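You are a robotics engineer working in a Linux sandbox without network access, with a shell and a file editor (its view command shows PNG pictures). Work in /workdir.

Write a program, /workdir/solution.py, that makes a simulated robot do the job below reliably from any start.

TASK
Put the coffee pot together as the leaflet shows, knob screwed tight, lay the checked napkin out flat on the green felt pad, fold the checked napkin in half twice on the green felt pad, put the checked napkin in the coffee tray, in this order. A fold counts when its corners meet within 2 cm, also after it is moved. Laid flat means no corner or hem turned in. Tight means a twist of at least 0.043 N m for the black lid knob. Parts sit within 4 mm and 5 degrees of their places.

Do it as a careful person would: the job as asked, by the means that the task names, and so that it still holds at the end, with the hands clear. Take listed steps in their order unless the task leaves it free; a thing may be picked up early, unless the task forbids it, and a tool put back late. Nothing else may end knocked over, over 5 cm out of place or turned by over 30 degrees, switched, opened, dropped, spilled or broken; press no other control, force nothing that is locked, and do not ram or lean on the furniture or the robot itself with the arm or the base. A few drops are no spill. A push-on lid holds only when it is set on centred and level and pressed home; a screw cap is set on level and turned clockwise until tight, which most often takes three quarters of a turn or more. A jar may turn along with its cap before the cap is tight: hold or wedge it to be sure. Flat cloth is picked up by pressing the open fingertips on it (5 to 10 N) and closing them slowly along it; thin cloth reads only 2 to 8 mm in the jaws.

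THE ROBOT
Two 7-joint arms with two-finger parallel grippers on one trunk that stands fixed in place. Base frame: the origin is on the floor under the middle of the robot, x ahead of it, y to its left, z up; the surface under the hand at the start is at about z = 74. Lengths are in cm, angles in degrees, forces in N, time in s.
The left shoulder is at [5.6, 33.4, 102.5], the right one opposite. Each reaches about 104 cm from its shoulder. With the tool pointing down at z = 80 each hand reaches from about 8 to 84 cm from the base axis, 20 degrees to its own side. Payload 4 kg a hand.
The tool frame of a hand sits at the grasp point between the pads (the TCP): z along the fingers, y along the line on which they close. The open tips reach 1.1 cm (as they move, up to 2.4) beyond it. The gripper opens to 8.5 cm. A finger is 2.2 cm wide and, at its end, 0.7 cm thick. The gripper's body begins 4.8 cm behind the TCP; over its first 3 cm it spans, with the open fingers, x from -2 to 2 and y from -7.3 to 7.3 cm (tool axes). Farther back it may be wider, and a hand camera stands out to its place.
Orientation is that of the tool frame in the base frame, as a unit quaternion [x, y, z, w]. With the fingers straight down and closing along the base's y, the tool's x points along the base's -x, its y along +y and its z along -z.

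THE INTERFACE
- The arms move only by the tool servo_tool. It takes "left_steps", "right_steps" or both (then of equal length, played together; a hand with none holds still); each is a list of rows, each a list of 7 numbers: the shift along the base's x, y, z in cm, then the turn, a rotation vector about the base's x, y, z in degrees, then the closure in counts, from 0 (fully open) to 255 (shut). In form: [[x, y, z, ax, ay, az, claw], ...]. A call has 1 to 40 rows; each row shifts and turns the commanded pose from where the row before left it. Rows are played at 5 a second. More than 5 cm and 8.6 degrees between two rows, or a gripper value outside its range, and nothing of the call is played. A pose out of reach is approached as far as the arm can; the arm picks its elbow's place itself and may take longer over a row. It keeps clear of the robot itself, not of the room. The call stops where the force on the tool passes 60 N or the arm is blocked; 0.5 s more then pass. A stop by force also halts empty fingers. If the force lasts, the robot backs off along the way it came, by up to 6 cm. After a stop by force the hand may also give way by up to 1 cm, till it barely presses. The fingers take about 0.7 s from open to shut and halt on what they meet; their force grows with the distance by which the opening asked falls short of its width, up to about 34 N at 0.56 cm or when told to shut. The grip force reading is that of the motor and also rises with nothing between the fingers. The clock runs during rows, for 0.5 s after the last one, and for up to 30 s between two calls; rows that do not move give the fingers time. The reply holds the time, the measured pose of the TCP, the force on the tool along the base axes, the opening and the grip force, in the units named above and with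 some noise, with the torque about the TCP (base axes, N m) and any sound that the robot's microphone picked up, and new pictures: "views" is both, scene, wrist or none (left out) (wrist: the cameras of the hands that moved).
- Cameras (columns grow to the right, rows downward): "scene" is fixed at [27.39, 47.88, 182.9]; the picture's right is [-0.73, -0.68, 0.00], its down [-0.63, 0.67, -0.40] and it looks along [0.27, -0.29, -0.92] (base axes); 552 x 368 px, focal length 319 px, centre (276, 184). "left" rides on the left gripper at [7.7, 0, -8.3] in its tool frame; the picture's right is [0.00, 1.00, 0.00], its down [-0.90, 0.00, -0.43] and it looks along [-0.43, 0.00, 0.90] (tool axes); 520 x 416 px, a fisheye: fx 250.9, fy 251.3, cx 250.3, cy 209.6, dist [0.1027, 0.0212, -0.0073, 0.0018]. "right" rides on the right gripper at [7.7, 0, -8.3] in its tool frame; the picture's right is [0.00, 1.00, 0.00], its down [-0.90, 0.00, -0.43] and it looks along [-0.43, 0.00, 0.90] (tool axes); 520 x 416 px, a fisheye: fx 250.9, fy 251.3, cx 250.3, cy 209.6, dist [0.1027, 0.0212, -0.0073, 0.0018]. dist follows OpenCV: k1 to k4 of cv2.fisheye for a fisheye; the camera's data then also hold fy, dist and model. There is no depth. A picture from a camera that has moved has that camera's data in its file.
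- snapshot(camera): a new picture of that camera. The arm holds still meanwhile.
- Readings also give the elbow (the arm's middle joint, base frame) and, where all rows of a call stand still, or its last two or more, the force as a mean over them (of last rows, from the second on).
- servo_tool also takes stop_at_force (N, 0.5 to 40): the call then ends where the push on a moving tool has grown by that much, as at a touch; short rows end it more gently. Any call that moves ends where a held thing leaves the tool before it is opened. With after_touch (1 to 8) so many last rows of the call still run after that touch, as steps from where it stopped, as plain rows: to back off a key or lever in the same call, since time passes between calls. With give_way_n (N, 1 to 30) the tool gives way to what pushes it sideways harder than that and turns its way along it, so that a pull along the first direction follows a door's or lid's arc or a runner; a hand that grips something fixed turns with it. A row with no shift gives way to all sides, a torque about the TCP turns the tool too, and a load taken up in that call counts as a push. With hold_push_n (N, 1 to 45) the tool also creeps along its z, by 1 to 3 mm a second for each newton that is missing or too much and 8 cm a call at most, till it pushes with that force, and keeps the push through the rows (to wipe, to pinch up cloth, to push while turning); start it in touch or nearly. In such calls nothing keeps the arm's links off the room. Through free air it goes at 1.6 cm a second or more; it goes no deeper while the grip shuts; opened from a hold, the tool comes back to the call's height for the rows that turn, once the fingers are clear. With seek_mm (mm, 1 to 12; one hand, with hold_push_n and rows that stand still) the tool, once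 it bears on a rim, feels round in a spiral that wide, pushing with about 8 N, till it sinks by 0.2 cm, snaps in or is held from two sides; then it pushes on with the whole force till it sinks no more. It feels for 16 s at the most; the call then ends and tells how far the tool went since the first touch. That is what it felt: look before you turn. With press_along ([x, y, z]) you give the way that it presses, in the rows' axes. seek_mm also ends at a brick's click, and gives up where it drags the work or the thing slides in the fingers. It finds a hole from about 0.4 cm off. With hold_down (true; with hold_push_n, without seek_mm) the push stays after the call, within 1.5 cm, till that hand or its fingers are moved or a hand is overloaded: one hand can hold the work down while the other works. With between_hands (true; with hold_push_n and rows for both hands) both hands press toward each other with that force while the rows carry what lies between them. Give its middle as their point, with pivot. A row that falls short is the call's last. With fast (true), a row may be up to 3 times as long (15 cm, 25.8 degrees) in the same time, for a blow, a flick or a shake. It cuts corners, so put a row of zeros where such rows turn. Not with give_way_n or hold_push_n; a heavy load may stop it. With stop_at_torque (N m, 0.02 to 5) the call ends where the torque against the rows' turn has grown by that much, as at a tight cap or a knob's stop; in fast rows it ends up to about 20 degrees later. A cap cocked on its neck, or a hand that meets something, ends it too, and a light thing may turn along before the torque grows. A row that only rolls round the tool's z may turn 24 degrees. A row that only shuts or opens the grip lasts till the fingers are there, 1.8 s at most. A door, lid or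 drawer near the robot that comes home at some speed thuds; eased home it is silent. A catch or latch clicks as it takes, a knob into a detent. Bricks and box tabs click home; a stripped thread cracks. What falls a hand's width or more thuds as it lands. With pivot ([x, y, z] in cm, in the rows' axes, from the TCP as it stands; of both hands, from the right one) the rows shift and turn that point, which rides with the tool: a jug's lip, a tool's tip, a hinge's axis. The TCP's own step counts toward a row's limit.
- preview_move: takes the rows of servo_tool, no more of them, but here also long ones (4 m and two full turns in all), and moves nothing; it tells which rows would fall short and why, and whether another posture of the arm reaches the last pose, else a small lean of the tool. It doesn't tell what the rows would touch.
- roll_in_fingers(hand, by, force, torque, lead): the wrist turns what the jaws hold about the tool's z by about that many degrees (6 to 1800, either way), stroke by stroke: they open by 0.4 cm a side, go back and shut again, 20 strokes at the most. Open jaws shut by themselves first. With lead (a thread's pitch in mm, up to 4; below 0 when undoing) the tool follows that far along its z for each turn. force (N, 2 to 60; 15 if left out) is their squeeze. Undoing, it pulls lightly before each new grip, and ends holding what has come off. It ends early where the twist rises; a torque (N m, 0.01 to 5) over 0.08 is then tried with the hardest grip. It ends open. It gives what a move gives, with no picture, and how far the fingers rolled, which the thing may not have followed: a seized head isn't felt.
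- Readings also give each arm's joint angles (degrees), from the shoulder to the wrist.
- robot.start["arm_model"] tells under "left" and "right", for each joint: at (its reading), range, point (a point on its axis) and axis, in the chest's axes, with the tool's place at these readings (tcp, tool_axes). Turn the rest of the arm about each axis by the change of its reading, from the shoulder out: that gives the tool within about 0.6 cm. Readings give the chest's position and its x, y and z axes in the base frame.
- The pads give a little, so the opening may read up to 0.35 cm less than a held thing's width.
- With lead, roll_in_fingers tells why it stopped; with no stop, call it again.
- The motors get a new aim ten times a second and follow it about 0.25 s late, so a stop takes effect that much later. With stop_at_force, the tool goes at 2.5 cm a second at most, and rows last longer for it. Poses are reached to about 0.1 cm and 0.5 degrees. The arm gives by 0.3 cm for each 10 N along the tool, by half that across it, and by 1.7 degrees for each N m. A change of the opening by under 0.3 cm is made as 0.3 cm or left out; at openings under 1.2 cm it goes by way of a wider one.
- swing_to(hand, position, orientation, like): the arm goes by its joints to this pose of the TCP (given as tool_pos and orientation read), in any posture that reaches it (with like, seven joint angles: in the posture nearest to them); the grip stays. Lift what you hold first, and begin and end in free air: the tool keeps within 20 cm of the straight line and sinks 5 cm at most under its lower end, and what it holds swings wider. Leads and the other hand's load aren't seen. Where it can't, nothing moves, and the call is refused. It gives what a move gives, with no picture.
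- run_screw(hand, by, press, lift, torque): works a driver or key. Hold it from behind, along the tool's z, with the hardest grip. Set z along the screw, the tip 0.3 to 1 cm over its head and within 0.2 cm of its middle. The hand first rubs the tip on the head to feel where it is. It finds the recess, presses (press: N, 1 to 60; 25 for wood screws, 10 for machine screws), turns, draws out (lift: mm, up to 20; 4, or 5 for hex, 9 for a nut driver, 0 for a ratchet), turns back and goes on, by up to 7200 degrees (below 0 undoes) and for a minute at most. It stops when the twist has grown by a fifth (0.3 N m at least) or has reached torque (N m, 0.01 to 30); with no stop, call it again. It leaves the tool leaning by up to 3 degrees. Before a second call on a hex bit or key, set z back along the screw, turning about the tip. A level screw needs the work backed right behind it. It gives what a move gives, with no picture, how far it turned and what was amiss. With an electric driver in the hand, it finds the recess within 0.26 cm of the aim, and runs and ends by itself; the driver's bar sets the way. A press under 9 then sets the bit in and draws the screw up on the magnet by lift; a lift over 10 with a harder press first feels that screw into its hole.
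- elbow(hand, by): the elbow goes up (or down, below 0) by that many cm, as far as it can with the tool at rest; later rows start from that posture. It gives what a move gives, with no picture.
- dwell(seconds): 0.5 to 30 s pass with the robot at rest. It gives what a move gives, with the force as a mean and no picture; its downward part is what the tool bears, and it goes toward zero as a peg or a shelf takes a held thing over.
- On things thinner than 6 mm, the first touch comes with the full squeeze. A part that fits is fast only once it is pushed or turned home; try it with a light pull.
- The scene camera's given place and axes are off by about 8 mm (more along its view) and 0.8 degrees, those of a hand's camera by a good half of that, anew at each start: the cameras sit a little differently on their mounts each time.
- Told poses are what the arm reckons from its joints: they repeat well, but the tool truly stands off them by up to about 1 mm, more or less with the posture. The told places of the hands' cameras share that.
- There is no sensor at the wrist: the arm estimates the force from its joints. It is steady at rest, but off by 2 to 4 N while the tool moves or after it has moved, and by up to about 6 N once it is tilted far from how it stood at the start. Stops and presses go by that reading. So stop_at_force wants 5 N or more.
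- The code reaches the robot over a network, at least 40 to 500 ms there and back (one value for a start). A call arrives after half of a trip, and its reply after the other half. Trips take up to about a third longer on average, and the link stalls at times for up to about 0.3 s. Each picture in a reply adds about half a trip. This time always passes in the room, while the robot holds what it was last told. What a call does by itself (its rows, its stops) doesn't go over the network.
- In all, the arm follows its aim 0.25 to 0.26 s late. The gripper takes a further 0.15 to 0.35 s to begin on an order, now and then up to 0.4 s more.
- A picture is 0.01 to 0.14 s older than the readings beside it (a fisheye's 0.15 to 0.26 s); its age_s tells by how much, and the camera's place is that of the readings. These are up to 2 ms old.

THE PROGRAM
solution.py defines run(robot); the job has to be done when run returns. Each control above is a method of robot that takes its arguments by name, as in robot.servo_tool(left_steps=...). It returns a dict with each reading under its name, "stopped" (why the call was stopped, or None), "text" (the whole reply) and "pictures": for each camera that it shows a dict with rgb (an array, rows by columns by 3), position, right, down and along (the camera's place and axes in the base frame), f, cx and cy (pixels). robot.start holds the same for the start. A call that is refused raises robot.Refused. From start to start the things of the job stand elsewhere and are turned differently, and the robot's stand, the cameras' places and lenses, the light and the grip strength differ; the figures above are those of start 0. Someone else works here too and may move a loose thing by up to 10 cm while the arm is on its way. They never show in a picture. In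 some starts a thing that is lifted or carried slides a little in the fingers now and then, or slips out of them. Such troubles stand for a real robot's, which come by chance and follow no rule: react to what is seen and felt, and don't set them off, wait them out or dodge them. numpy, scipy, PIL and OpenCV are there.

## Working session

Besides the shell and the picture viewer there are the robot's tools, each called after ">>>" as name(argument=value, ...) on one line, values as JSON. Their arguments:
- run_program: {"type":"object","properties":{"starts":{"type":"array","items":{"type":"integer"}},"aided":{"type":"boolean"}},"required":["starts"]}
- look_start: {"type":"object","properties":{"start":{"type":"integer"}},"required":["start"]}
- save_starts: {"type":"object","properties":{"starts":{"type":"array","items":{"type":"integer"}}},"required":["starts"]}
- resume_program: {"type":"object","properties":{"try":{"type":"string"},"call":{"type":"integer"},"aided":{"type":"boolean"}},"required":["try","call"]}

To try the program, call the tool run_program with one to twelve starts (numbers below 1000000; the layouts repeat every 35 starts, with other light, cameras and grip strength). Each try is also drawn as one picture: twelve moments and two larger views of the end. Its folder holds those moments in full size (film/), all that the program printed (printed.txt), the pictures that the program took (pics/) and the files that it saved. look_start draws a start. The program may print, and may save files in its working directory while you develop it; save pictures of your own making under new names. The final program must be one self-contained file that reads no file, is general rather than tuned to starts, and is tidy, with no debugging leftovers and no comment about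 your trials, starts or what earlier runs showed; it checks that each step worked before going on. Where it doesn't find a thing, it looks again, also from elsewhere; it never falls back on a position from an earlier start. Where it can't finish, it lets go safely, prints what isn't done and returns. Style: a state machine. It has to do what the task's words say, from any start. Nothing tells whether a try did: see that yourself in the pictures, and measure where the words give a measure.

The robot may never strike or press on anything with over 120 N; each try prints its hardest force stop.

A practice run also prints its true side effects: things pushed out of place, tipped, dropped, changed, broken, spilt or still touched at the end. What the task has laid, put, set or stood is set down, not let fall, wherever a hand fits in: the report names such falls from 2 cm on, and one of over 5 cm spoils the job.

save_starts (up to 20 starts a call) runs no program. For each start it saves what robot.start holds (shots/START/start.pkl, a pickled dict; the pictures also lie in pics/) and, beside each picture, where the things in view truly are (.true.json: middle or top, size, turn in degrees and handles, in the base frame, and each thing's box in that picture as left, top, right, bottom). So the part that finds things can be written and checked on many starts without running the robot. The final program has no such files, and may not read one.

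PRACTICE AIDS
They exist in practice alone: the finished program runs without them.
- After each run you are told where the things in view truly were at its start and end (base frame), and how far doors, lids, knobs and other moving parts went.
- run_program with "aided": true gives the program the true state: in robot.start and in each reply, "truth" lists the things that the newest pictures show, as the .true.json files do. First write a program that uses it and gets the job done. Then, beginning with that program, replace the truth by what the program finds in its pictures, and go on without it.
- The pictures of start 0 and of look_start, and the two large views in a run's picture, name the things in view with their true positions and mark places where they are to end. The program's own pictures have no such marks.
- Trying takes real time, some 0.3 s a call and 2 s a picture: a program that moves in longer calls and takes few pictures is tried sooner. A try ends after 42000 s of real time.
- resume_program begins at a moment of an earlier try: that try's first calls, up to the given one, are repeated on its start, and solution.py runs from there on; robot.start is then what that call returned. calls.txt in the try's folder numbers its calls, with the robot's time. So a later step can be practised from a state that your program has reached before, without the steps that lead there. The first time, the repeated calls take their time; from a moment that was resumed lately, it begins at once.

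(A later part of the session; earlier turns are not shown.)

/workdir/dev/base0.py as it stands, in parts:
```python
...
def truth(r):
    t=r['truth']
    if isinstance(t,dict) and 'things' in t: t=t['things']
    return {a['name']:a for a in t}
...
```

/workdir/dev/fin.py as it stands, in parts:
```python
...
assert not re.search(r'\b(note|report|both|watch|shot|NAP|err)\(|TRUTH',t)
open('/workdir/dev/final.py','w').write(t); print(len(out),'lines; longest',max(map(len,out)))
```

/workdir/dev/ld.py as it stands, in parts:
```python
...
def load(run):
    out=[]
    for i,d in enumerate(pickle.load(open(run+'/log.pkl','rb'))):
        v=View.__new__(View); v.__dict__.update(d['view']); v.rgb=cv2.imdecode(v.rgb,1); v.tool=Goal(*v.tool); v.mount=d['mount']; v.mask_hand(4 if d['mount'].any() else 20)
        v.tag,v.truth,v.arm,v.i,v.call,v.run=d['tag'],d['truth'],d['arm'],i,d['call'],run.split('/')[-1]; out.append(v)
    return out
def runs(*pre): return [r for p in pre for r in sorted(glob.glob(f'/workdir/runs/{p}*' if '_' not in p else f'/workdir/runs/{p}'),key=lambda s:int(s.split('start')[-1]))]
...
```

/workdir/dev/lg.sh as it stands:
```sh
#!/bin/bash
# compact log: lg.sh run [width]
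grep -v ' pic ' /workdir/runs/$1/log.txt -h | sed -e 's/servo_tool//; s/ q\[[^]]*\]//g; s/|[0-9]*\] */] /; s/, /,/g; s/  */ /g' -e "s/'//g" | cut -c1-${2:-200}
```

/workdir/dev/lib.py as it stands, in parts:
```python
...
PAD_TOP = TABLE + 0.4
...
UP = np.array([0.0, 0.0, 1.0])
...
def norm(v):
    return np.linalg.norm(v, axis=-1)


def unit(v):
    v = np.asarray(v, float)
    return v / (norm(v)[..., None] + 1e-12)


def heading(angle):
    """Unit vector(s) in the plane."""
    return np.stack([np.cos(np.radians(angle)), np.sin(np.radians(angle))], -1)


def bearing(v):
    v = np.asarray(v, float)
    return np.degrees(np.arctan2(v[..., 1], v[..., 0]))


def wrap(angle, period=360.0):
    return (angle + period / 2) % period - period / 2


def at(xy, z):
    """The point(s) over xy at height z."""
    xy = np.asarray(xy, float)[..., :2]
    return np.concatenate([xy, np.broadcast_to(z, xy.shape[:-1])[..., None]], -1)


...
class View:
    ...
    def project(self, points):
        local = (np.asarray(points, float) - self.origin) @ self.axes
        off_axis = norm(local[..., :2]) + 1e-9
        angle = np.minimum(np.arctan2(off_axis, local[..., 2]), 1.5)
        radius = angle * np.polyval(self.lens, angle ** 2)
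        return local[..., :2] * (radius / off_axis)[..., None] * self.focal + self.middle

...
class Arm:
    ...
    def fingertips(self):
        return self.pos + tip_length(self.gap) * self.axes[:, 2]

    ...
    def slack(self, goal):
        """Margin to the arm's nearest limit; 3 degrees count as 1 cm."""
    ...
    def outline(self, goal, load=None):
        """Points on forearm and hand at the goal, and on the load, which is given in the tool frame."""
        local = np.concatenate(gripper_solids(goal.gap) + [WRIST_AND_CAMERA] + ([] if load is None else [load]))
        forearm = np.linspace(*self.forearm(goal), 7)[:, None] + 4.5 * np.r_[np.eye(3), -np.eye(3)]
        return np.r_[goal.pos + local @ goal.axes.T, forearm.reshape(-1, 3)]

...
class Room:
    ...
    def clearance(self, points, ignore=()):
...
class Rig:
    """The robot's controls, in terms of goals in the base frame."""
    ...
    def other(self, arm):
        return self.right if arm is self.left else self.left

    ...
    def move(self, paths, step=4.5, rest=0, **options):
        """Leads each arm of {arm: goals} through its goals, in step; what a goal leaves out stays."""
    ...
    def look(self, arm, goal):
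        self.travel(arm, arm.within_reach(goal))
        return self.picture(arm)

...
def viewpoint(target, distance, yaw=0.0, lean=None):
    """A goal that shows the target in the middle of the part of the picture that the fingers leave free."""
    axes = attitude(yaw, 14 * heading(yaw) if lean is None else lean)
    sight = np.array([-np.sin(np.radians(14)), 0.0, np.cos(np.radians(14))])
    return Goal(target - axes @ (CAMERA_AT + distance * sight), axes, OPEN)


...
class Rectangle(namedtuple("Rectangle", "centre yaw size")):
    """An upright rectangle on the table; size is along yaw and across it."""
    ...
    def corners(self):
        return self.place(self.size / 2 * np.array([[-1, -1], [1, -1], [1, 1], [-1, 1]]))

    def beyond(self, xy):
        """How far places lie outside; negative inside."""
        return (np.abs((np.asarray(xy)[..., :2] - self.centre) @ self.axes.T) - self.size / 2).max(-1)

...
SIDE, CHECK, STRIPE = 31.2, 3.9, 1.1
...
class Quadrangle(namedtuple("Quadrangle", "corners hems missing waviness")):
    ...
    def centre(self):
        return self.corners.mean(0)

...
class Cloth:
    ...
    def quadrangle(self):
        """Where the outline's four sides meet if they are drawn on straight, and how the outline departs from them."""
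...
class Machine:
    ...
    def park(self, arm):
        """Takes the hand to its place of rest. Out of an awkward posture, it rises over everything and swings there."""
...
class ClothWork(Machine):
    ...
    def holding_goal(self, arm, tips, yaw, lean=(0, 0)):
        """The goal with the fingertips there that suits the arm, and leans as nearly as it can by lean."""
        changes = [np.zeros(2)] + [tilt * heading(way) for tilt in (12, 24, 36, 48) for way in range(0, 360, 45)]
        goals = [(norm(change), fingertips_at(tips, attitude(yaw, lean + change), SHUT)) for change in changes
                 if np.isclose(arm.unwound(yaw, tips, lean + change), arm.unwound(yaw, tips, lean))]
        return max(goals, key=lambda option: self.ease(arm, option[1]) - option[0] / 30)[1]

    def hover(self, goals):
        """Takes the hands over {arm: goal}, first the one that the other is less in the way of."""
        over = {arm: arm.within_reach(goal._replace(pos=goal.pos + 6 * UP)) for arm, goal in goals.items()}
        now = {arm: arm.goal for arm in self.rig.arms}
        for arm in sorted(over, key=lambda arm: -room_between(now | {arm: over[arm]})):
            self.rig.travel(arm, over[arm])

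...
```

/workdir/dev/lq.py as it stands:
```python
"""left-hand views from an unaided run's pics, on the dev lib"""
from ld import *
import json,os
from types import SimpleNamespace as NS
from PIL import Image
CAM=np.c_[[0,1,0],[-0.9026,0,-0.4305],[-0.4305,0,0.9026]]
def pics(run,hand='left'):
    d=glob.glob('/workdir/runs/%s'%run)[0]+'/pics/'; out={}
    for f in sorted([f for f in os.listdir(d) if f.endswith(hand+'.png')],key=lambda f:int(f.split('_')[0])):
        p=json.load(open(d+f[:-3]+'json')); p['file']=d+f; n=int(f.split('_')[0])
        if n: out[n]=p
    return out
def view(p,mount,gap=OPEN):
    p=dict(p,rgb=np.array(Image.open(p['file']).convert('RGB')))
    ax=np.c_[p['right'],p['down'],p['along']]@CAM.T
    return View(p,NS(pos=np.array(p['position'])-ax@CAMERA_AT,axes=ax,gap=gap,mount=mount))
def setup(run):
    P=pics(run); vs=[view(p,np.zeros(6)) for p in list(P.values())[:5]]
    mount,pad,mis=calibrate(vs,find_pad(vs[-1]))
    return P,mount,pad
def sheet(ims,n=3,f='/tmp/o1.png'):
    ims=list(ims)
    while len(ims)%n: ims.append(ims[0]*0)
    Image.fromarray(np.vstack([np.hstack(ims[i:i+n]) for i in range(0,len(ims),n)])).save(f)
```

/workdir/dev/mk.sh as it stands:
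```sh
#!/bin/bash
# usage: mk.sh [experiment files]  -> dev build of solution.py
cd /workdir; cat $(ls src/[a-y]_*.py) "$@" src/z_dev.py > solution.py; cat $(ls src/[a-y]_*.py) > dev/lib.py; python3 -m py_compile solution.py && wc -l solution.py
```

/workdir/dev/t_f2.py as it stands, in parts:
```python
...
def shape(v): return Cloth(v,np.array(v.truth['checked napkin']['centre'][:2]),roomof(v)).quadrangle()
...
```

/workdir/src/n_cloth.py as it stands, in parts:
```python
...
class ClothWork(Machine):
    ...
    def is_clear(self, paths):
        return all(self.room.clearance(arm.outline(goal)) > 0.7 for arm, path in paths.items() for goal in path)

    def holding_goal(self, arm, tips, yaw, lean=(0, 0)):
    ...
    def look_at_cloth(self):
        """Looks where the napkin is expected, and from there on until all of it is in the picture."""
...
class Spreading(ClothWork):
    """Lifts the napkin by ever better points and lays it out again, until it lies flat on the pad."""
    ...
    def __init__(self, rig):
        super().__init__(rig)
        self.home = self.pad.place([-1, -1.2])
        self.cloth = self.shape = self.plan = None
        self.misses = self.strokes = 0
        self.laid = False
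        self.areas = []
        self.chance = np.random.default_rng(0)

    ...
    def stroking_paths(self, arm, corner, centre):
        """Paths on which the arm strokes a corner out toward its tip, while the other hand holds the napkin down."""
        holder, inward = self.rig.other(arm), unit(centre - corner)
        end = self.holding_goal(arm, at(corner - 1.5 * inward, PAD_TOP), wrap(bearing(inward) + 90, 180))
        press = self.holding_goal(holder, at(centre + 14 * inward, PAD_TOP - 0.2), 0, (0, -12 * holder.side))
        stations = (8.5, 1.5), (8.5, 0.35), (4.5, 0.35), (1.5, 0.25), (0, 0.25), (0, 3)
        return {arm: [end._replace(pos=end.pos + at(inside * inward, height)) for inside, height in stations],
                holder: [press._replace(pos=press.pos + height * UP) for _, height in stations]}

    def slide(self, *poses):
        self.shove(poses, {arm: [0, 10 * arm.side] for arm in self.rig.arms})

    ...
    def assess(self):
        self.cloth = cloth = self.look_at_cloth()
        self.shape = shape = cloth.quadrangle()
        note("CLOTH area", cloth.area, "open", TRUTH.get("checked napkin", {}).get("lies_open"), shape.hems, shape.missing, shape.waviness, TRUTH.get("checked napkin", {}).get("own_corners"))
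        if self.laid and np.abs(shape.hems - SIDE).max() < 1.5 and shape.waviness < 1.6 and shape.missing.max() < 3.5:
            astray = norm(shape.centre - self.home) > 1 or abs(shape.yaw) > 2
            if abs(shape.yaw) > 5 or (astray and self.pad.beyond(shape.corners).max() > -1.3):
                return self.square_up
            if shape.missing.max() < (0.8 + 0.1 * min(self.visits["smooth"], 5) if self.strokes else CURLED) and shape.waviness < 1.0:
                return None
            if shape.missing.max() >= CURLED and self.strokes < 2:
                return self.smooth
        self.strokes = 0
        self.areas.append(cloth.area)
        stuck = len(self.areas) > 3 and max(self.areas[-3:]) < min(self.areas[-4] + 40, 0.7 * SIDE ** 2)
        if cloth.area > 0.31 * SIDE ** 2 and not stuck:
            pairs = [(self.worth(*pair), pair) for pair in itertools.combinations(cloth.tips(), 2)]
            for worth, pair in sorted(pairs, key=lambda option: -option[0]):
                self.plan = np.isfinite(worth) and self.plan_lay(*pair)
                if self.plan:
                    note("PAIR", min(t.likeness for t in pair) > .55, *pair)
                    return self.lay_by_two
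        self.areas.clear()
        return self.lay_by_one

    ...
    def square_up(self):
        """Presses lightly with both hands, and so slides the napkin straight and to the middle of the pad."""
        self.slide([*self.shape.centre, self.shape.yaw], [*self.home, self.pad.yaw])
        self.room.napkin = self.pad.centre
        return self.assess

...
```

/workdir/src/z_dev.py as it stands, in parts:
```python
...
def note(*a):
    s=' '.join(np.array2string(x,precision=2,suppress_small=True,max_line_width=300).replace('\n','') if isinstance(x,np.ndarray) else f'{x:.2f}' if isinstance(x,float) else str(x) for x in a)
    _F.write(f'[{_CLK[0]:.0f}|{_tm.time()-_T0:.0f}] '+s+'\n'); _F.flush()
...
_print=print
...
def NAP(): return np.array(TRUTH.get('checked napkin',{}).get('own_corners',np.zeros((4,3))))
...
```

```bash
cd /workdir; sed -n '/def smooth/,$p' dev/src_bak13/n_cloth.py; cat dev/t_sm.py; cd dev; python3 t_sm.py 127; python3 t_sm.py 120
```

```text
    def smooth(self):
        """Strokes the curled corners out toward their tips, while the other hand holds the napkin down."""
        for arm, ends in ((self.rig.left, (2, 3)), (self.rig.right, (0, 1))):
            holder = self.rig.other(arm)
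            for corner in (self.shape.corners[k] for k in ends if self.shape.missing[k] >= CURLED):
                inward = unit(self.shape.centre - corner)
                goal = self.holding_goal(arm, at(corner, PAD_TOP), wrap(bearing(inward) + 90, 180))
                press = self.holding_goal(holder, at(self.shape.centre + 14 * inward, PAD_TOP - 0.2), 0, (0, -12 * holder.side))
                stations = (7, 1.5), (7, 0.35), (3, 0.35), (0, 0.25), (-1.5, 0.25), (-1.5, 3)
                paths = {arm: [goal._replace(pos=goal.pos + at(inside * inward, height)) for inside, height in stations],
                         holder: [press._replace(pos=press.pos + height * UP) for _, height in stations]}
                self.hover({hand: path[1] for hand, path in paths.items()})
                self.rig.move(paths, step=1.2)
        self.strokes += 1
        return self.assess
import sys,re,glob,numpy as np
np.set_printoptions(precision=1,suppress=True,linewidth=200,floatmode='fixed',sign=' ')
def A(m): return np.array([float(x) for x in re.findall(r'-?\d+\.?\d*',m)])
def C(l): return A(re.findall(r'\[\[.*?\]\]',l)[-1]).reshape(-1,3)
def order(c):
    d=c[:,:2]-c[:,:2].mean(0); return c[np.argsort((np.degrees(np.arctan2(d[:,1],d[:,0]))+180)%360)]
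for d in sorted(sum([glob.glob('../runs/%s_start*'%r) for r in sys.argv[1:]],[]),key=lambda s:(s.split('_')[0],int(s.split('start')[1]))):
    L=[l for l in open(d+'/log.txt') if re.search(r'\] (CLOTH|STATE (smooth|stretch|square_up|lay_by|fold )|PRINT lay)',l)]
    s=''
    for k,l in enumerate(L):
        if 'PRINT' in l: s+='x'
        elif 'CLOTH' in l:
            o=float(l.split('open ')[1].split()[0]); m=A(re.findall(r'\[[^\[\]|]*\]',l)[1])
            s+=' ' if o<.93 else ' (%s)'%','.join('%.0f%s'%(10*x,'^' if z>75.2 else '') for x,z in zip(m,order(C(l))[:,2]))
        else: s+={'smooth':'S','stretch':'T','square_up':'Q','lay_by_one':'1','lay_by_two':'2','fold':'OK'}[l.split()[2]]
        if 'smooth' in l and k+1<len(L) and 'CLOTH' in L[k+1]: s+='%.0f'%np.linalg.norm((C(L[k+1])-C(L[k-1])).mean(0))
    print(d[8:].replace('_start','/').ljust(7),s)
127/350  1 2 2 (3,21^,11,2)Q (2,22^,10,2)2x (3,22^,9,10^)2 (15,4,10,7)Q (15,4,9,6)S1 (9,4,8,6)S0 (9,5,9,7)OK 1 1 2 1 2 2 (4^,25^,3^,8^)Q (5^,29^,3,9^)2 (14,1,23^,4)S0 (12,1,5,5)S0 (10,0,5,5)OK
127/351 
127/352  1 2 1 1 2 2 (2,27^,7,8^)S1 (3,13^,6,3^)S0 (2,5^,6,3^)OK
127/353  1 2 2 (3,17^,8^,8)2 (12^,3,12^,1)S0 (7,3,2^,0)OK 1 2 2 (9^,8,2,4)S0 (0^,8,3,3)OK
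127/354  1 2 2 2 (5,11,12^,5)S0 (3,11,4^,6)S0 (4,11,3^,6)2 (10,8^,12,6)S0 (9,1^,12,6)S0 (9,1^,11,6)OK 1 2 2x 2x 2 2x 1x 1 2 2 (6,7,4^,4)S0 (5,7,4^,3)OK
127/355  1 2 2 (3,20,2,8)Q (2,20^,1,12)S7 (4,11,13,8)Q (1,11,2,7)S0 (2,9,2,4)OK 1 1 2 2 2 2 (2,12^,9,9)Q (2,13^,8,11)S0 (2,7,6,6)OK 1 1 2 2 2 2x 2x 1 2 2 2 (11,12,5,2)Q (15,8^,4,4)S1 (20,8^,5,2)S0 (21,7^,5,3)2 (13^,1^,18,3)S3 (10,0^,24,3)Q (11,0^,14^,4)S4 (11,1,12^,4)2 (2,6,3^,14)S5 (2,7,3^,8)Q S0 (3,10,4^,8)OK 2x 2x 2 1 2 2 (3,10,7,15^)S5 (3,8,7,16)Q (5,8,6,17)S3 (3,9,5,16)Q (5,8,6,17)2 (5,8,13,17)S6 (5,6,11,19)Q (4,7,8,18)S4 (4,9,20,18)2 (4^,4^,16^,2)S0 (4^,2^,4^,2)OK
127/356  1 2x 2 2 2 2x 2 (3,18^,8,13^)Q (4,18^,8,18)S2 (1,9^,7,23)Q (2,6^,8,15^)S1 (2,6^,7,25)2 (5,9,15^,7)S0 (4,7,4,7)OK
127/357  1 2 2 (4,24^,2^,5)2x 2 2 (5,22^,1^,6)Q (7,23^,1^,8)S1 (6,1^,2^,7)OK
127/358  1 2 2 2 2 (5,24^,8^,3)S1 (6,4^,5^,2)Q (6^,4^,4^,3)OK 1 1 1 2 2 (3^,11,9,4^)Q (3,10,9,12^)2 (4^,9,14,2^)S0 (4^,10,13,2^)S0 (4^,9,13,2^)2 (10^,4,4,10)S0 (3^,4,4,10)OK 1 1 1 2 2 (2,11,12^,10)S0 (3,12,5^,7)S0 (3,12,4^,8)2 (10,18^,8,4)S0 (8,2,7,5)OK
127/359  1 2 2 (1,7,5^,11^)S6 2 (6,7,13^,6)2x (15,6,13,10)2x (21,6,14,4)2 2 (13,2,16^,5)2 (3,12^,6^,18)2 2x (12,2^,23^,10)2x (12,2^,24^,9)2 2 (10,7,14^,6)2 (6,10^,8^,16)2 (5,5,17^,10)2 (4,11^,7^,13^)2 (8,4,14^,6)2 (3,11^,4,12^)2 (8,6,15^,8)2 (4,11^,6,8^)2 (8,7,14^,9)2 (5,10^,12^,8^)2 (9,8^,13^,10)2 (8,6,7^,8^)2 (6,6,9^,6)2 (4,10^,1^,8^)2 (7,5,10^,4)2 (5,11^,6,6)2 (5,10,13^,8)2 (7,8,1^,8^)2 (6,4,11^,5)2 (2,12,5^,6^)2 (11,5,12^,6)2 (4,9,6^,5)2 (8,1^,11^,6)2 (1,9,9^,6^)2 (7,4,10^,7)2 (3,15,13^,6^)2 (10,4,13^,7)2 (2,13,8^,8)2 (8,4,13^,7)2 (4,10^,7,6)2 (10,4,15^,7)2 (4,9,1^,5^)2 (8,5,10^,8)2
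127/360  2 2x 2 (4,28^,6,7)Q (4,28^,6,7)S4 (3,4^,6,7)Q (4,6^,6,6)OK 1 2x 2 2x 2x 2 (4,8^,11^,10)S8 Q Q Q Q Q Q Q Q Q Q Q Q Q Q Q Q Q Q Q Q Q Q Q Q Q Q Q Q Q Q Q Q Q Q Q Q Q Q Q Q Q
127/361  1 2 2x 2 2 (9,4^,7,4)S0 (6,5^,5,6)OK 2x 2 2x 1x 2 2x 2 (7,1^,13,8)S0 (7,2^,8,8)S0 (6,2^,7,8)OK 1 1 1 2 2 2 (5,6^,13^,1)S1 (5,6,2,2)OK
120/51   1 2x 2 2 (2,7^,9^,5^)S1 (3,4,1^,5^)S0 (3,5,2^,4^)OK
120/66   1 1 2 2 (4,9,2,2)Q (5,8,2,4)S0 (5,5,1,4)S5 (4,10,1,5)2x (3,9,1,12)2x (2,8,1,10)2 2 (4,2^,26^,8)2 (6^,20^,2,16)Q (6^,19^,3,12)S0 (4,1^,3,4)OK
120/101  1 2 2 (2,29^,8,5^)Q (4,31^,8,4^)S6 (4,17^,5,6^)Q (4,15^,6,4^)S6 (5,11^,6,8^)Q (4,8^,8,5^)S6 (6,12^,6,5^)2x (4,13^,7,12^)2 (7,20^,14,9)Q (7,18^,15,7)S4 (10,11^,11,9)Q (7,9^,12,7)OK
120/136  1 2 2 2 2x 2 2 (9,3^,0,6)Q (12,3^,1,6)2 (7,9^,5^,2)Q (7,9^,6^,4)S6 (7,2,4,8)Q (4,3^,6,4)S0 (4,2^,5,3)OK
```

```bash
cd /workdir; grep -h -B2 "CLOTH area \(989.82\|970.47\|353.29\)" runs/127_start359/log.txt | cut -c1-150; grep KEEP runs/127_start359/log.txt | head -1 | cut -d' ' -f3- > /tmp/keep359.txt; ls dev/x_*.py | tr '\n' ' '; cat dev/x_sm.py; cat dev/x_cloth.py; grep -l "Not done" runs/109_*/printed.txt; dev/lg.sh 127_start359 230 | awk -F'[][]' '$2>=414 && $2<=445' | cut -c1-220
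```

```text
[444|618]    #190 servo_tool  |r [48.94, 1.25, 106.93] F[0.1, -0.2, 0.0] T-0.08 g8.47 q[40, 29, -2, 64, 6, 81, -43] E-20  
[444|619]    #191 pic 45 right look<view_napkin<look_at_cloth<assess
[444|619] CLOTH area 353.29 open 0.32 [17.82 25.14 13.87 31.76] [1.77 1.33 9.59 0.38] 6.99 [[59.7, -6.6, 74.5], [55.2, 19.4, 77.6], [56.4, -3.4, 75.0]
--
[558|889]    #220 servo_tool  |r [51.88, 5.27, 106.93] F[0.0, 0.9, -2.2] T-0.02 g8.51 q[39, 37, -7, 50, 10, 87, -45] E-17  
[558|890]    #221 pic 47 right look<view_napkin<look_at_cloth<assess
[558|890] CLOTH area 989.82 open 0.96 [30.91 31.56 30.06 30.5 ] [0.11 0.74 0.48 1.13] 1.15 [[42.6, -10.8, 74.5], [44.5, 17.5, 76.6], [73.0, 19.3, 75.7
--
[644|1048]    #246 servo_tool  |r [51.91, 5.31, 106.89] F[0.9, -1.5, -0.7] T0.09 g8.51 q[38, 37, -10, 51, 12, 87, -46] E-18  
[644|1048]    #247 pic 50 right look<view_napkin<look_at_cloth<assess
[644|1049] CLOTH area 970.47 open 0.93 [31.77 31.11 28.82 31.2 ] [0.55 0.67 1.32 0.58] 0.40 [[73.5, -9.8, 74.5], [73.7, 19.4, 75.3], [45.7, 22.6, 74.5
dev/x_206.py dev/x_22.py dev/x_asm.py dev/x_cloth.py dev/x_drop.py dev/x_flip.py dev/x_full.py dev/x_sm.py dev/x_sv.py dev/x_tk.py dev/x_tk2.py dev/x_tp.py 
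PICS=0
def fake_pot(rig):
    t=TRUTH['blue enamel pot']; c=np.array(t['centre'][:2])
    rig.room.posts['pot']=[(c,5.5,86.),(c,4.6,94),(c,1.5,97)]+[(c+o*heading(t['yaw']),1.5,86.) for o in(-8.7,-6.5,6.5,8.7)]
def assemble(self):
    fake_pot(self.rig); keep(self.rig); return self.spread
Job.assemble=assemble; Job.patience=3; Spreading.patience=24
_assess=Spreading.assess
def assess(s):
    r=_assess(s)
    if r is None and not getattr(s,'forced',0):
        s.forced=1; s.shape=s.shape._replace(missing=np.ones(4))
        if int(s.pad.centre[1]*100)%2:
            c=s.is_clear; n=itertools.count()
            s.is_clear=lambda p: c(p) and next(n) not in (2,3)
        return s.smooth
    return r
Spreading.assess=assess
def fold(self): self.done=4; return None
Job.fold=fold

PICS=0
def fake_pot(rig):
    t=TRUTH['blue enamel pot']; c=np.array(t['centre'][:2])
    rig.room.posts['pot']=[(c,5.5,86.),(c,4.6,94),(c,1.5,97)]+[(c+o*heading(t['yaw']),1.5,86.) for o in(-8.7,-6.5,6.5,8.7)]
def assemble(self):
    fake_pot(self.rig); keep(self.rig); return self.spread
Job.assemble=assemble; Job.patience=3; Spreading.patience=24
runs/109_start317/printed.txt
[414] #180 |r [46.96,-22.72,106.93] F[1.0,0.8,-1.1] T-0.02 g8.51 E-32 
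[414] CLOTH area 179.62 open 0.18 [ 2.11 22.77 12.22 17.05] [1.23 0.31 2.73 0.81] 5.15 [[44.4,-15.5,74.1],[39.8,-23.6,75.0],[56.9,-28.3,74.5],[50.9,-19.0,74.2]]
[414] STATE lay_by_one 1
[414] ONE Tip(place=array([ 39.73034176,-23.11029576]),inward=23.19859051364691,likeness=0.0,stripes=0)
[419] #182 |r [41.1,-22.56,82.16] F[0.6,-0.6,-2.4] T0.1 g4.59 E-27 
[420] #183 |r [41.16,-22.47,76.32] F[-0.6,0.4,2.5] T0.12 g4.59 E-26 
[424] #184 {hold_push_n: 7} |r [41.35,-22.46,76.59] F[2.8,1.0,7.8] T0.05 g1.48 E-26 
[427] #185 {hold_push_n: 7} |r [41.18,-22.5,76.6] F[-1.2,1.0,8.2] T-0.07 g0.22 E-26 
[428] #186 |r [41.09,-22.57,78.9] F[0.1,1.9,-1.5] T-0.05 g0.22 E-27 
[428] pinched [0.22] variant 0
[432] #187 |r [54.46,-25.66,123.91] F[-1.2,-1.1,-0.8] T0.0 g0.22 E-32 
[437] #188 |r [54.07,19.31,77.97] F[-0.5,-1.6,-3.8] T-0.05 g0.22 E-2 
[441] #189 |r [52.21,19.32,85.06] F[-0.4,0.2,-2.2] T-0.14 g2.85 E-4 
[441] STATE assess 2
[444] #190 |r [48.94,1.25,106.93] F[0.1,-0.2,0.0] T-0.08 g8.47 E-20 
[444] CLOTH area 353.29 open 0.32 [17.82 25.14 13.87 31.76] [1.77 1.33 9.59 0.38] 6.99 [[59.7,-6.6,74.5],[55.2,19.4,77.6],[56.4,-3.4,75.0],[51.0,-7.6,74.5]]
[444] plan 15.03 True
[444] PAIR False Tip(place=array([54.01664994,22.34214576]),inward=-63.500223103128455,likeness=0.1649128496646881,stripes=1) Tip(place=array([46.36664994,-6.15785424]),inward=22.772056348161918,likeness=0.50503522157669
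[444] STATE lay_by_two 1
```

```bash
cd /workdir; cat dev/x_tk.py | head -50; cat > /tmp/e.py <<'E'
import sys; sys.path.insert(0,'/workdir/dev'); from ed import *
sub('n_cloth.py','''        return all(self.room.clearance(arm.outline(goal)) > 0.7 for arm, path in paths.items() for goal in path)
''','''        return all(self.room.clearance(arm.outline(goal)) > 0.7 and arm.slack(goal) > -0.3
                   for arm, path in paths.items() for goal in path)
''','''at(centre + 14 * inward, PAD_TOP - 0.2)''','''at(centre + 14 * inward, PAD_TOP - 0.45)''',
'''        self.misses = self.strokes = 0
''','''        self.misses = self.strokes = self.slides = 0
''','''            if abs(shape.yaw) > 5 or (astray and self.pad.beyond(shape.corners).max() > -1.3):
                return self.square_up
            if shape.missing.max() < (0.8''','''            if abs(shape.yaw) > 5 or (astray and self.pad.beyond(shape.corners).max() > -1.3):
                return self.square_up
            if shape.missing.max() < (0.8''',
'''        if self.laid and np.abs(shape.hems - SIDE).max() < 1.5 and shape.waviness < 1.6 and shape.missing.max() < 3.5:
''','''        square = np.abs(shape.hems - SIDE).max() < 1.5 and shape.waviness < 1.6 and shape.missing.max() < 3.5
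        if self.laid and square and self.slides < 5:
''','''        self.strokes = 0
        self.areas.append''','''        self.strokes = self.slides = 0
        self.areas.append''','''        self.slide([*self.shape.centre, self.shape.yaw], [*self.home, self.pad.yaw])
''','''        self.slides += 1
        self.slide([*self.shape.centre, self.shape.yaw], [*self.home, self.pad.yaw])
''')
E
python3 /tmp/e.py
cat > dev/x_lk0.py <<E

K=$(cat /tmp/keep359.txt)
def restore(robot):
    rig=Rig(robot); r=rig.room
    r.pad=Rectangle(*map(np.array,K['pad'])); r.tray=Rectangle(*map(np.array,K['tray'])); r.napkin=r.pad.centre
    r.pad=r.pad._replace(yaw=float(r.pad.yaw)); r.tray=r.tray._replace(yaw=float(r.tray.yaw))
    r.posts={k:[(np.array(p[0]),p[1],p[2]) for p in v] for k,v in K['posts'].items()}
    for a,m in zip(rig.arms,K['mounts']): a.mount=np.array(m)
    return rig
def state(s,what):
    s.cloth=s.look_at_cloth(); s.shape=s.cloth.quadrangle(); c=NAP(); h=norm(c-np.roll(c,1,0))
    _print(what,h.round(1),c[:,2],TRUTH['checked napkin'].get('lies_open'),s.shape.hems.round(1),s.shape.missing.round(1)); note('RES',what,h,c)
def close(s,k):
    rig=s.rig; c=NAP()[k]; arm=rig.left if c[1]>s.pad.centre[1] else rig.right; rig.tag='trial'
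    s.park(rig.other(arm))
    for yaw,lean in ((0,(14,0)),(0,(45,0)),(-90*arm.side,(0,-45*arm.side))):
        try: rig.look(arm,viewpoint(c,17,yaw,np.array(lean)))
        except Trouble as e: _print(e)
    rig.tag=None
E
cat dev/x_lk0.py - > dev/x_lk.py <<'E'
def _run(robot):
    s=Spreading(restore(robot)); state(s,'start'); close(s,1)
E
dev/mk.sh dev/x_lk.py
```

```text
PICS=0
K={'pad': [[62.929, 10.175], 0.014, [38.888, 38.4]], 'tray': [[82.34, -23.934], -66, [22.5, 21.0]], 'mounts': [[0.489, -0.202, 0.002, 0.021, 0.007, 0.16], [0.241, 0.003, -0.633, 0.154, -0.207, -0.289]]}
def restore(robot):
    rig=Rig(robot); r=rig.room
    r.pad,r.tray=(Rectangle(np.array(K[k][0]),K[k][1],np.array(K[k][2])) for k in('pad','tray')); r.napkin=r.pad.centre
    for a,m in zip(rig.arms,K['mounts']): a.mount=np.array(m)
    c=np.array([72.0,35.4]); r.posts['pot']=[(c,5.5,86.),(c,4.6,94),(c,1.5,97)]+[(c+o*heading(6),1.5,86.) for o in(-8.7,-6.5,6.5,8.7)]
    return rig
def state(s,what,close=()):
    s.cloth=s.look_at_cloth(); s.shape=sh=s.cloth.quadrangle(); c=NAP()
    o=[int(np.argmin(norm(c[:,:2]-k))) for k in sh.corners]
    _print(what,'miss',sh.missing.round(1),'tip off',[round(float(norm(c[j,:2]-k)),1) for j,k in zip(o,sh.corners)],'z',(c[o,2]-PAD_TOP).round(1),'centre',sh.centre.round(1),TRUTH['checked napkin']['lies_open'])
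    for k in close:
        arm=s.rig.right if k<2 else s.rig.left
        if arm is s.rig.left: s.park(s.rig.right)
        s.rig.tag='close'
        for lean in ((14,0),(40,0)):
            try: s.rig.look(arm,viewpoint(at(sh.corners[k],PAD_TOP),20,0,lean))
            except Trouble as e: _print(e)
        s.rig.tag=None

def stroke(s,k,force,hold_at,heights,start=7,aside=0,swing=0,step=1.2):
    rig=s.rig; arm=rig.left if k>1 else rig.right; holder=rig.other(arm); corner=s.shape.corners[k]
    diag=unit(s.shape.centre-corner); inward=heading(bearing(diag)+swing); aim=corner+aside*heading(bearing(inward)+90)
    goal=s.holding_goal(arm,at(aim,PAD_TOP),wrap(bearing(inward)+90,180))
    press=s.holding_goal(holder,at(s.shape.centre+hold_at*diag,PAD_TOP+0.12-force*0.03),0,(0,-12*holder.side))
    stations=(start,1.5),(start,heights[0]),(min(3,start),heights[0]),(0,heights[1]),(-1.5,heights[1]),(-1.5,3)
    paths={arm:[goal._replace(pos=goal.pos+at(i*inward,h)) for i,h in stations],holder:[press._replace(pos=press.pos+(h+0.5)*(h>1)*UP) for _,h in stations]}
    s.hover({h:p[1] for h,p in paths.items()})
    out=[]
    for j in range(6):
        rig.move({h:p[j:j+1] for h,p in paths.items()},step=step,rest=2)
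        out.append('%.2f%s/%.2f%s'%(arm.pos[2]-goal.pos[2],arm.force.round(0).astype(int),holder.fingertips[2]-PAD_TOP,holder.force.round(0).astype(int)))
    _print(' '.join(out[1:5]))


def splay(s,k,swing,g0=1.6,g1=5.6,force=7):
    rig=s.rig; arm=rig.left if k>1 else rig.right; corner=s.shape.corners[k]
    s.park(rig.other(arm))
    diag=bearing(s.shape.centre-corner); outer=corner+max(s.shape.missing[k]+1.1,2.5)*heading(diag)
    for way in diag+swing*np.array([1,.6,.3,0]):
        place=outer+(g0/2+.35)*heading(way)
        if goals:=s.plan_pinch({arm:Nip(place-(g1-g0)/2*heading(way),way,g1)}): break
    else: _print('no plan'); return
    goal=fingertips_at(at(place,PAD_TOP+0.2),goals[arm].axes,g0)
    s.hover({arm:goal}); rig.move({arm:[goal._replace(pos=goal.pos+at(1.5*heading(way),2))]}); rig.move({arm:[goal]},step=0.5)
    out=-(g1-g0)/16*heading(way)
    rig.play({arm:[[0.0]*6+[counts(g0)]]*3+[[*map(float,out),0.,0.,0.,0.,counts(g)] for g in np.linspace(g0,g1,9)[1:]]+[[0.0]*6+[counts(g1)]]*2},hold_push_n=force)
    s.raise_hand(arm,6)
2331 solution.py
```

>>> resume_program(try="127_start359", call=221, aided=true)

```text
start 359: the program ran to its end; ended at 602 s after 26 calls; force stops 0; side effects: none; picture: runs/128_start359/film.png
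truly, at the start (base frame, cm): blue enamel pot middle [65.2, 29.8, 80.0], turned 15.0 degrees; filter chamber middle [67.0, 51.6, 78.0], turned 1.0 degrees; coffee tamper middle [55.9, 44.4, 76.7], turned -82.0 degrees; water sieve middle [53.6, 57.3, 74.9], turned 31.0 degrees; enamel lid middle [43.4, 31.3, 75.5], turned -128.0 degrees; black lid knob middle [47.9, 42.5, 75.1], turned -133.0 degrees; checked napkin middle [49.0, -24.4, 76.2], its own corners [[44.4, -15.5, 74.1], [39.8, -23.6, 75.0], [56.9, -28.3, 74.5], [50.9, -19.0, 74.2]], 18% lying open; green felt pad top [58.0, 5.3, 74.4], turned -90.0 degrees; coffee tray top [76.8, -27.1, 74.5], turned -92.0 degrees
truly, at the end (base frame, cm): blue enamel pot middle [65.2, 29.9, 80.0], turned 15.0 degrees; filter chamber middle [65.5, 29.9, 88.6], turned -21.0 degrees; coffee tamper middle [65.5, 29.8, 87.7], turned -101.0 degrees; water sieve middle [65.6, 29.9, 91.9], turned -63.0 degrees; enamel lid middle [65.5, 29.8, 93.5], turned 25.0 degrees; black lid knob middle [65.5, 29.8, 95.7], turned 134.0 degrees; checked napkin middle [58.1, 4.1, 74.5], its own corners [[42.6, -10.8, 74.5], [44.5, 17.5, 76.6], [73.0, 19.3, 75.7], [73.7, -11.1, 74.9]], 96% lying open; green felt pad top [58.0, 5.3, 74.4], turned -90.0 degrees; coffee tray top [76.8, -27.1, 74.5], turned -92.0 degrees; coffee tray middle [76.8, -27.1, 75.5], turned -92.0 degrees
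Not done: putting the coffee pot together; laying the napkin out flat; folding the napkin twice; putting the n
```

```bash
cd /workdir; sed -i 's/^def _run/def run/' dev/x_lk.py; dev/mk.sh dev/x_lk.py
```

```text
2331 solution.py
```

>>> resume_program(try="127_start359", call=221, aided=true)

```text
start 359: the program ran to its end; ended at 572 s after 7 calls; force stops 0; side effects: none; picture: runs/129_start359/film.png
truly, at the start (base frame, cm): blue enamel pot middle [65.2, 29.8, 80.0], turned 15.0 degrees; filter chamber middle [67.0, 51.6, 78.0], turned 1.0 degrees; coffee tamper middle [55.9, 44.4, 76.7], turned -82.0 degrees; water sieve middle [53.6, 57.3, 74.9], turned 31.0 degrees; enamel lid middle [43.4, 31.3, 75.5], turned -128.0 degrees; black lid knob middle [47.9, 42.5, 75.1], turned -133.0 degrees; checked napkin middle [49.0, -24.4, 76.2], its own corners [[44.4, -15.5, 74.1], [39.8, -23.6, 75.0], [56.9, -28.3, 74.5], [50.9, -19.0, 74.2]], 18% lying open; green felt pad top [58.0, 5.3, 74.4], turned -90.0 degrees; coffee tray top [76.8, -27.1, 74.5], turned -92.0 degrees
truly, at the end (base frame, cm): blue enamel pot middle [65.2, 29.9, 80.0], turned 15.0 degrees; filter chamber middle [65.5, 29.9, 88.6], turned -21.0 degrees; enamel lid middle [65.5, 29.8, 93.5], turned 25.0 degrees; black lid knob middle [65.5, 29.8, 95.7], turned 134.0 degrees; checked napkin middle [58.1, 4.1, 74.5], its own corners [[42.6, -10.8, 74.5], [44.5, 17.5, 76.6], [73.0, 19.3, 75.7], [73.7, -11.1, 74.9]], 96% lying open; green felt pad top [58.0, 5.3, 74.4], turned -90.0 degrees; coffee tray top [76.8, -27.1, 74.5], turned -92.0 degrees; coffee tray middle [76.8, -27.1, 75.5], turned -92.0 degrees
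start [31.1 28.4 28.6 30.4] [74.5 76.6 75.7 74.9] 0.96 [31.1 31.6 29.8 30.5] [0.2 0.7 0.4 1. ]
no clear way for the left hand
```

```bash
cd /workdir/dev; cat > v_lk.py <<'E'
from lq import *
V=[v for v in load(runs(sys.argv[1])[0]) if v.tag=='trial']; k=int(sys.argv[2])
ims=[]
for v in V:
    p=v.project(np.array(v.truth['checked napkin']['own_corners'])[k][None])[0]
    im=cv2.resize(cv2.getRectSubPix(v.rgb,(160,160),tuple(map(float,p))),(480,480),interpolation=cv2.INTER_CUBIC); cv2.circle(im,(240,240),3,(0,0,255),-1); ims.append(im)
sheet(ims,3)
E
python3 v_lk.py 129_start359 1
```

```text
(no output)
```

View /tmp/o1.png

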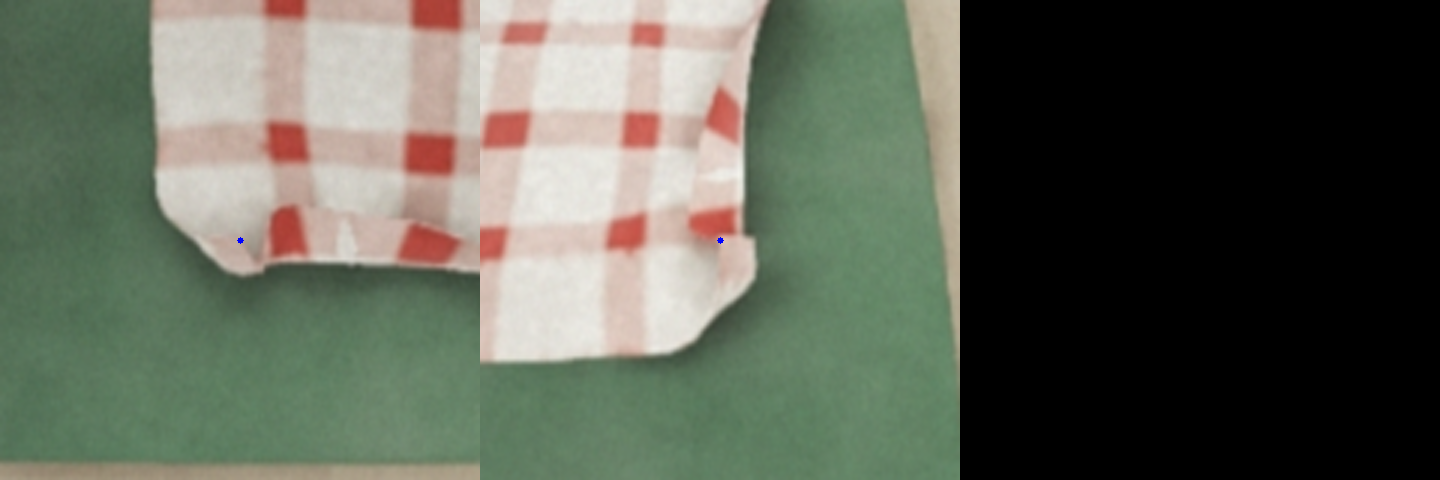

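```bash
cd /workdir; cat >> dev/x_lk0.py <<'E'
def stroke(s,k,height=0.2,start=7,aside=0,swing=0,step=1.2,hold=-0.3,hold_at=14):
    rig=s.rig; arm=rig.left if k>1 else rig.right; holder=rig.other(arm); corner=s.shape.corners[k]
    diag=unit(s.shape.centre-corner); inward=heading(bearing(diag)+swing); aim=corner+aside*diag
    goal=s.holding_goal(arm,at(aim,PAD_TOP),wrap(bearing(inward)+90,180))
    press=s.holding_goal(holder,at(s.shape.centre+hold_at*diag,PAD_TOP+hold),0,(0,-12*holder.side))
    stations=(start,2.5),(start,height),(-1.5-1.4*aside,height),(-1.5-1.4*aside,3)
    paths={arm:[goal._replace(pos=goal.pos+at(i*inward,h)) for i,h in stations],holder:[press._replace(pos=press.pos+(h+0.5)*(h>1)*UP) for _,h in stations]}
    s.hover({h:p[1] for h,p in paths.items()})
    out=[]
    for j in range(4):
        rig.move({h:p[j:j+1] for h,p in paths.items()},step=step,rest=2)
        out.append('%.2f%s/%.2f%s'%(arm.pos[2]-goal.pos[2],arm.force.round(0).astype(int),holder.fingertips[2]-PAD_TOP,holder.force.round(0).astype(int)))
    _print(' '.join(out[1:3]))
E
cat dev/x_lk0.py - > dev/x_lk.py <<'E'
def run(robot):
    s=Spreading(restore(robot)); state(s,'start')
    stroke(s,3,0.25); state(s,'diag .25'); close(s,1)
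    stroke(s,3,0.1); state(s,'diag .1'); close(s,1)
    stroke(s,3,0.15,12,1.5,-45); state(s,'hem'); close(s,1)
E
dev/mk.sh dev/x_lk.py
```

```text
2347 solution.py
```

>>> resume_program(try="127_start359", call=221, aided=true)

```text
start 359: the program ran to its end; ended at 656 s after 40 calls; force stops 0; side effects: none; picture: runs/130_start359/film.png
truly, at the start (base frame, cm): blue enamel pot middle [65.2, 29.8, 80.0], turned 15.0 degrees; filter chamber middle [67.0, 51.6, 78.0], turned 1.0 degrees; coffee tamper middle [55.9, 44.4, 76.7], turned -82.0 degrees; water sieve middle [53.6, 57.3, 74.9], turned 31.0 degrees; enamel lid middle [43.4, 31.3, 75.5], turned -128.0 degrees; black lid knob middle [47.9, 42.5, 75.1], turned -133.0 degrees; checked napkin middle [49.0, -24.4, 76.2], its own corners [[44.4, -15.5, 74.1], [39.8, -23.6, 75.0], [56.9, -28.3, 74.5], [50.9, -19.0, 74.2]], 18% lying open; green felt pad top [58.0, 5.3, 74.4], turned -90.0 degrees; coffee tray top [76.8, -27.1, 74.5], turned -92.0 degrees
truly, at the end (base frame, cm): blue enamel pot middle [65.2, 29.9, 80.0], turned 15.0 degrees; filter chamber middle [65.5, 29.9, 88.6], turned -21.0 degrees; enamel lid middle [65.5, 29.8, 93.5], turned 25.0 degrees; black lid knob middle [65.5, 29.8, 95.7], turned 134.0 degrees; checked napkin middle [40.6, 20.9, 73.8], its own corners [[33.2, 20.4, 59.5], [35.2, 25.6, 73.6], [58.4, 15.8, 74.5], [42.1, 20.0, 77.2]], 30% lying open; green felt pad top [58.0, 5.3, 74.4], turned -90.0 degrees; coffee tray top [76.8, -27.1, 74.5], turned -92.0 degrees; coffee tray middle [76.8, -27.1, 75.5], turned -92.0 degrees
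start [31.1 28.4 28.6 30.4] [74.5 76.6 75.7 74.9] 0.96 [31.1 31.6 29.8 30.5] [0.2 0.7 0.4 1. ]
0.23[2 1 2]/0.20[0 0 3] 0.39[ 5 -6  0]/0.19[-4  2 10]
diag .25 [14.7  9.9 20.2 11.6] [74.5 76.4 75.6 77.2] 0.25 [22.9 11.9 21.8 13.8] [3.2 1.5 1.5 1.4]
no clear way for the left hand
0.35[0 0 6]/0.34[-2 -1  2] 0.16[2 0 7]/0.33[-3 -3  6]
diag .1 [14.2  9.7 26.7 17. ] [74.4 74.5 74.5 77.2] 0.35 [23.   9.2 22.9 12.7] [0.3 2.  0.6 0.4]
no clear way for the left hand
no clear way for the left hand
0.17[0 1 0]/0.13[-1 -2  3] 0.19[ 1 -1  0]/0.12[-1 -2  5]
hem [19.8 15.2 25.2 17. ] [59.5 73.6 74.5 77.2] 0.3 [18.7 10.5 20.7 10.8] [0.4 1.9 1.3 0.6]
no clear way for the left hand
no clear way for the left hand
no clear way for the left hand
```

```bash
cd /workdir/dev; python3 v_lk.py 130_start359 1
```

```text
(no output)
```

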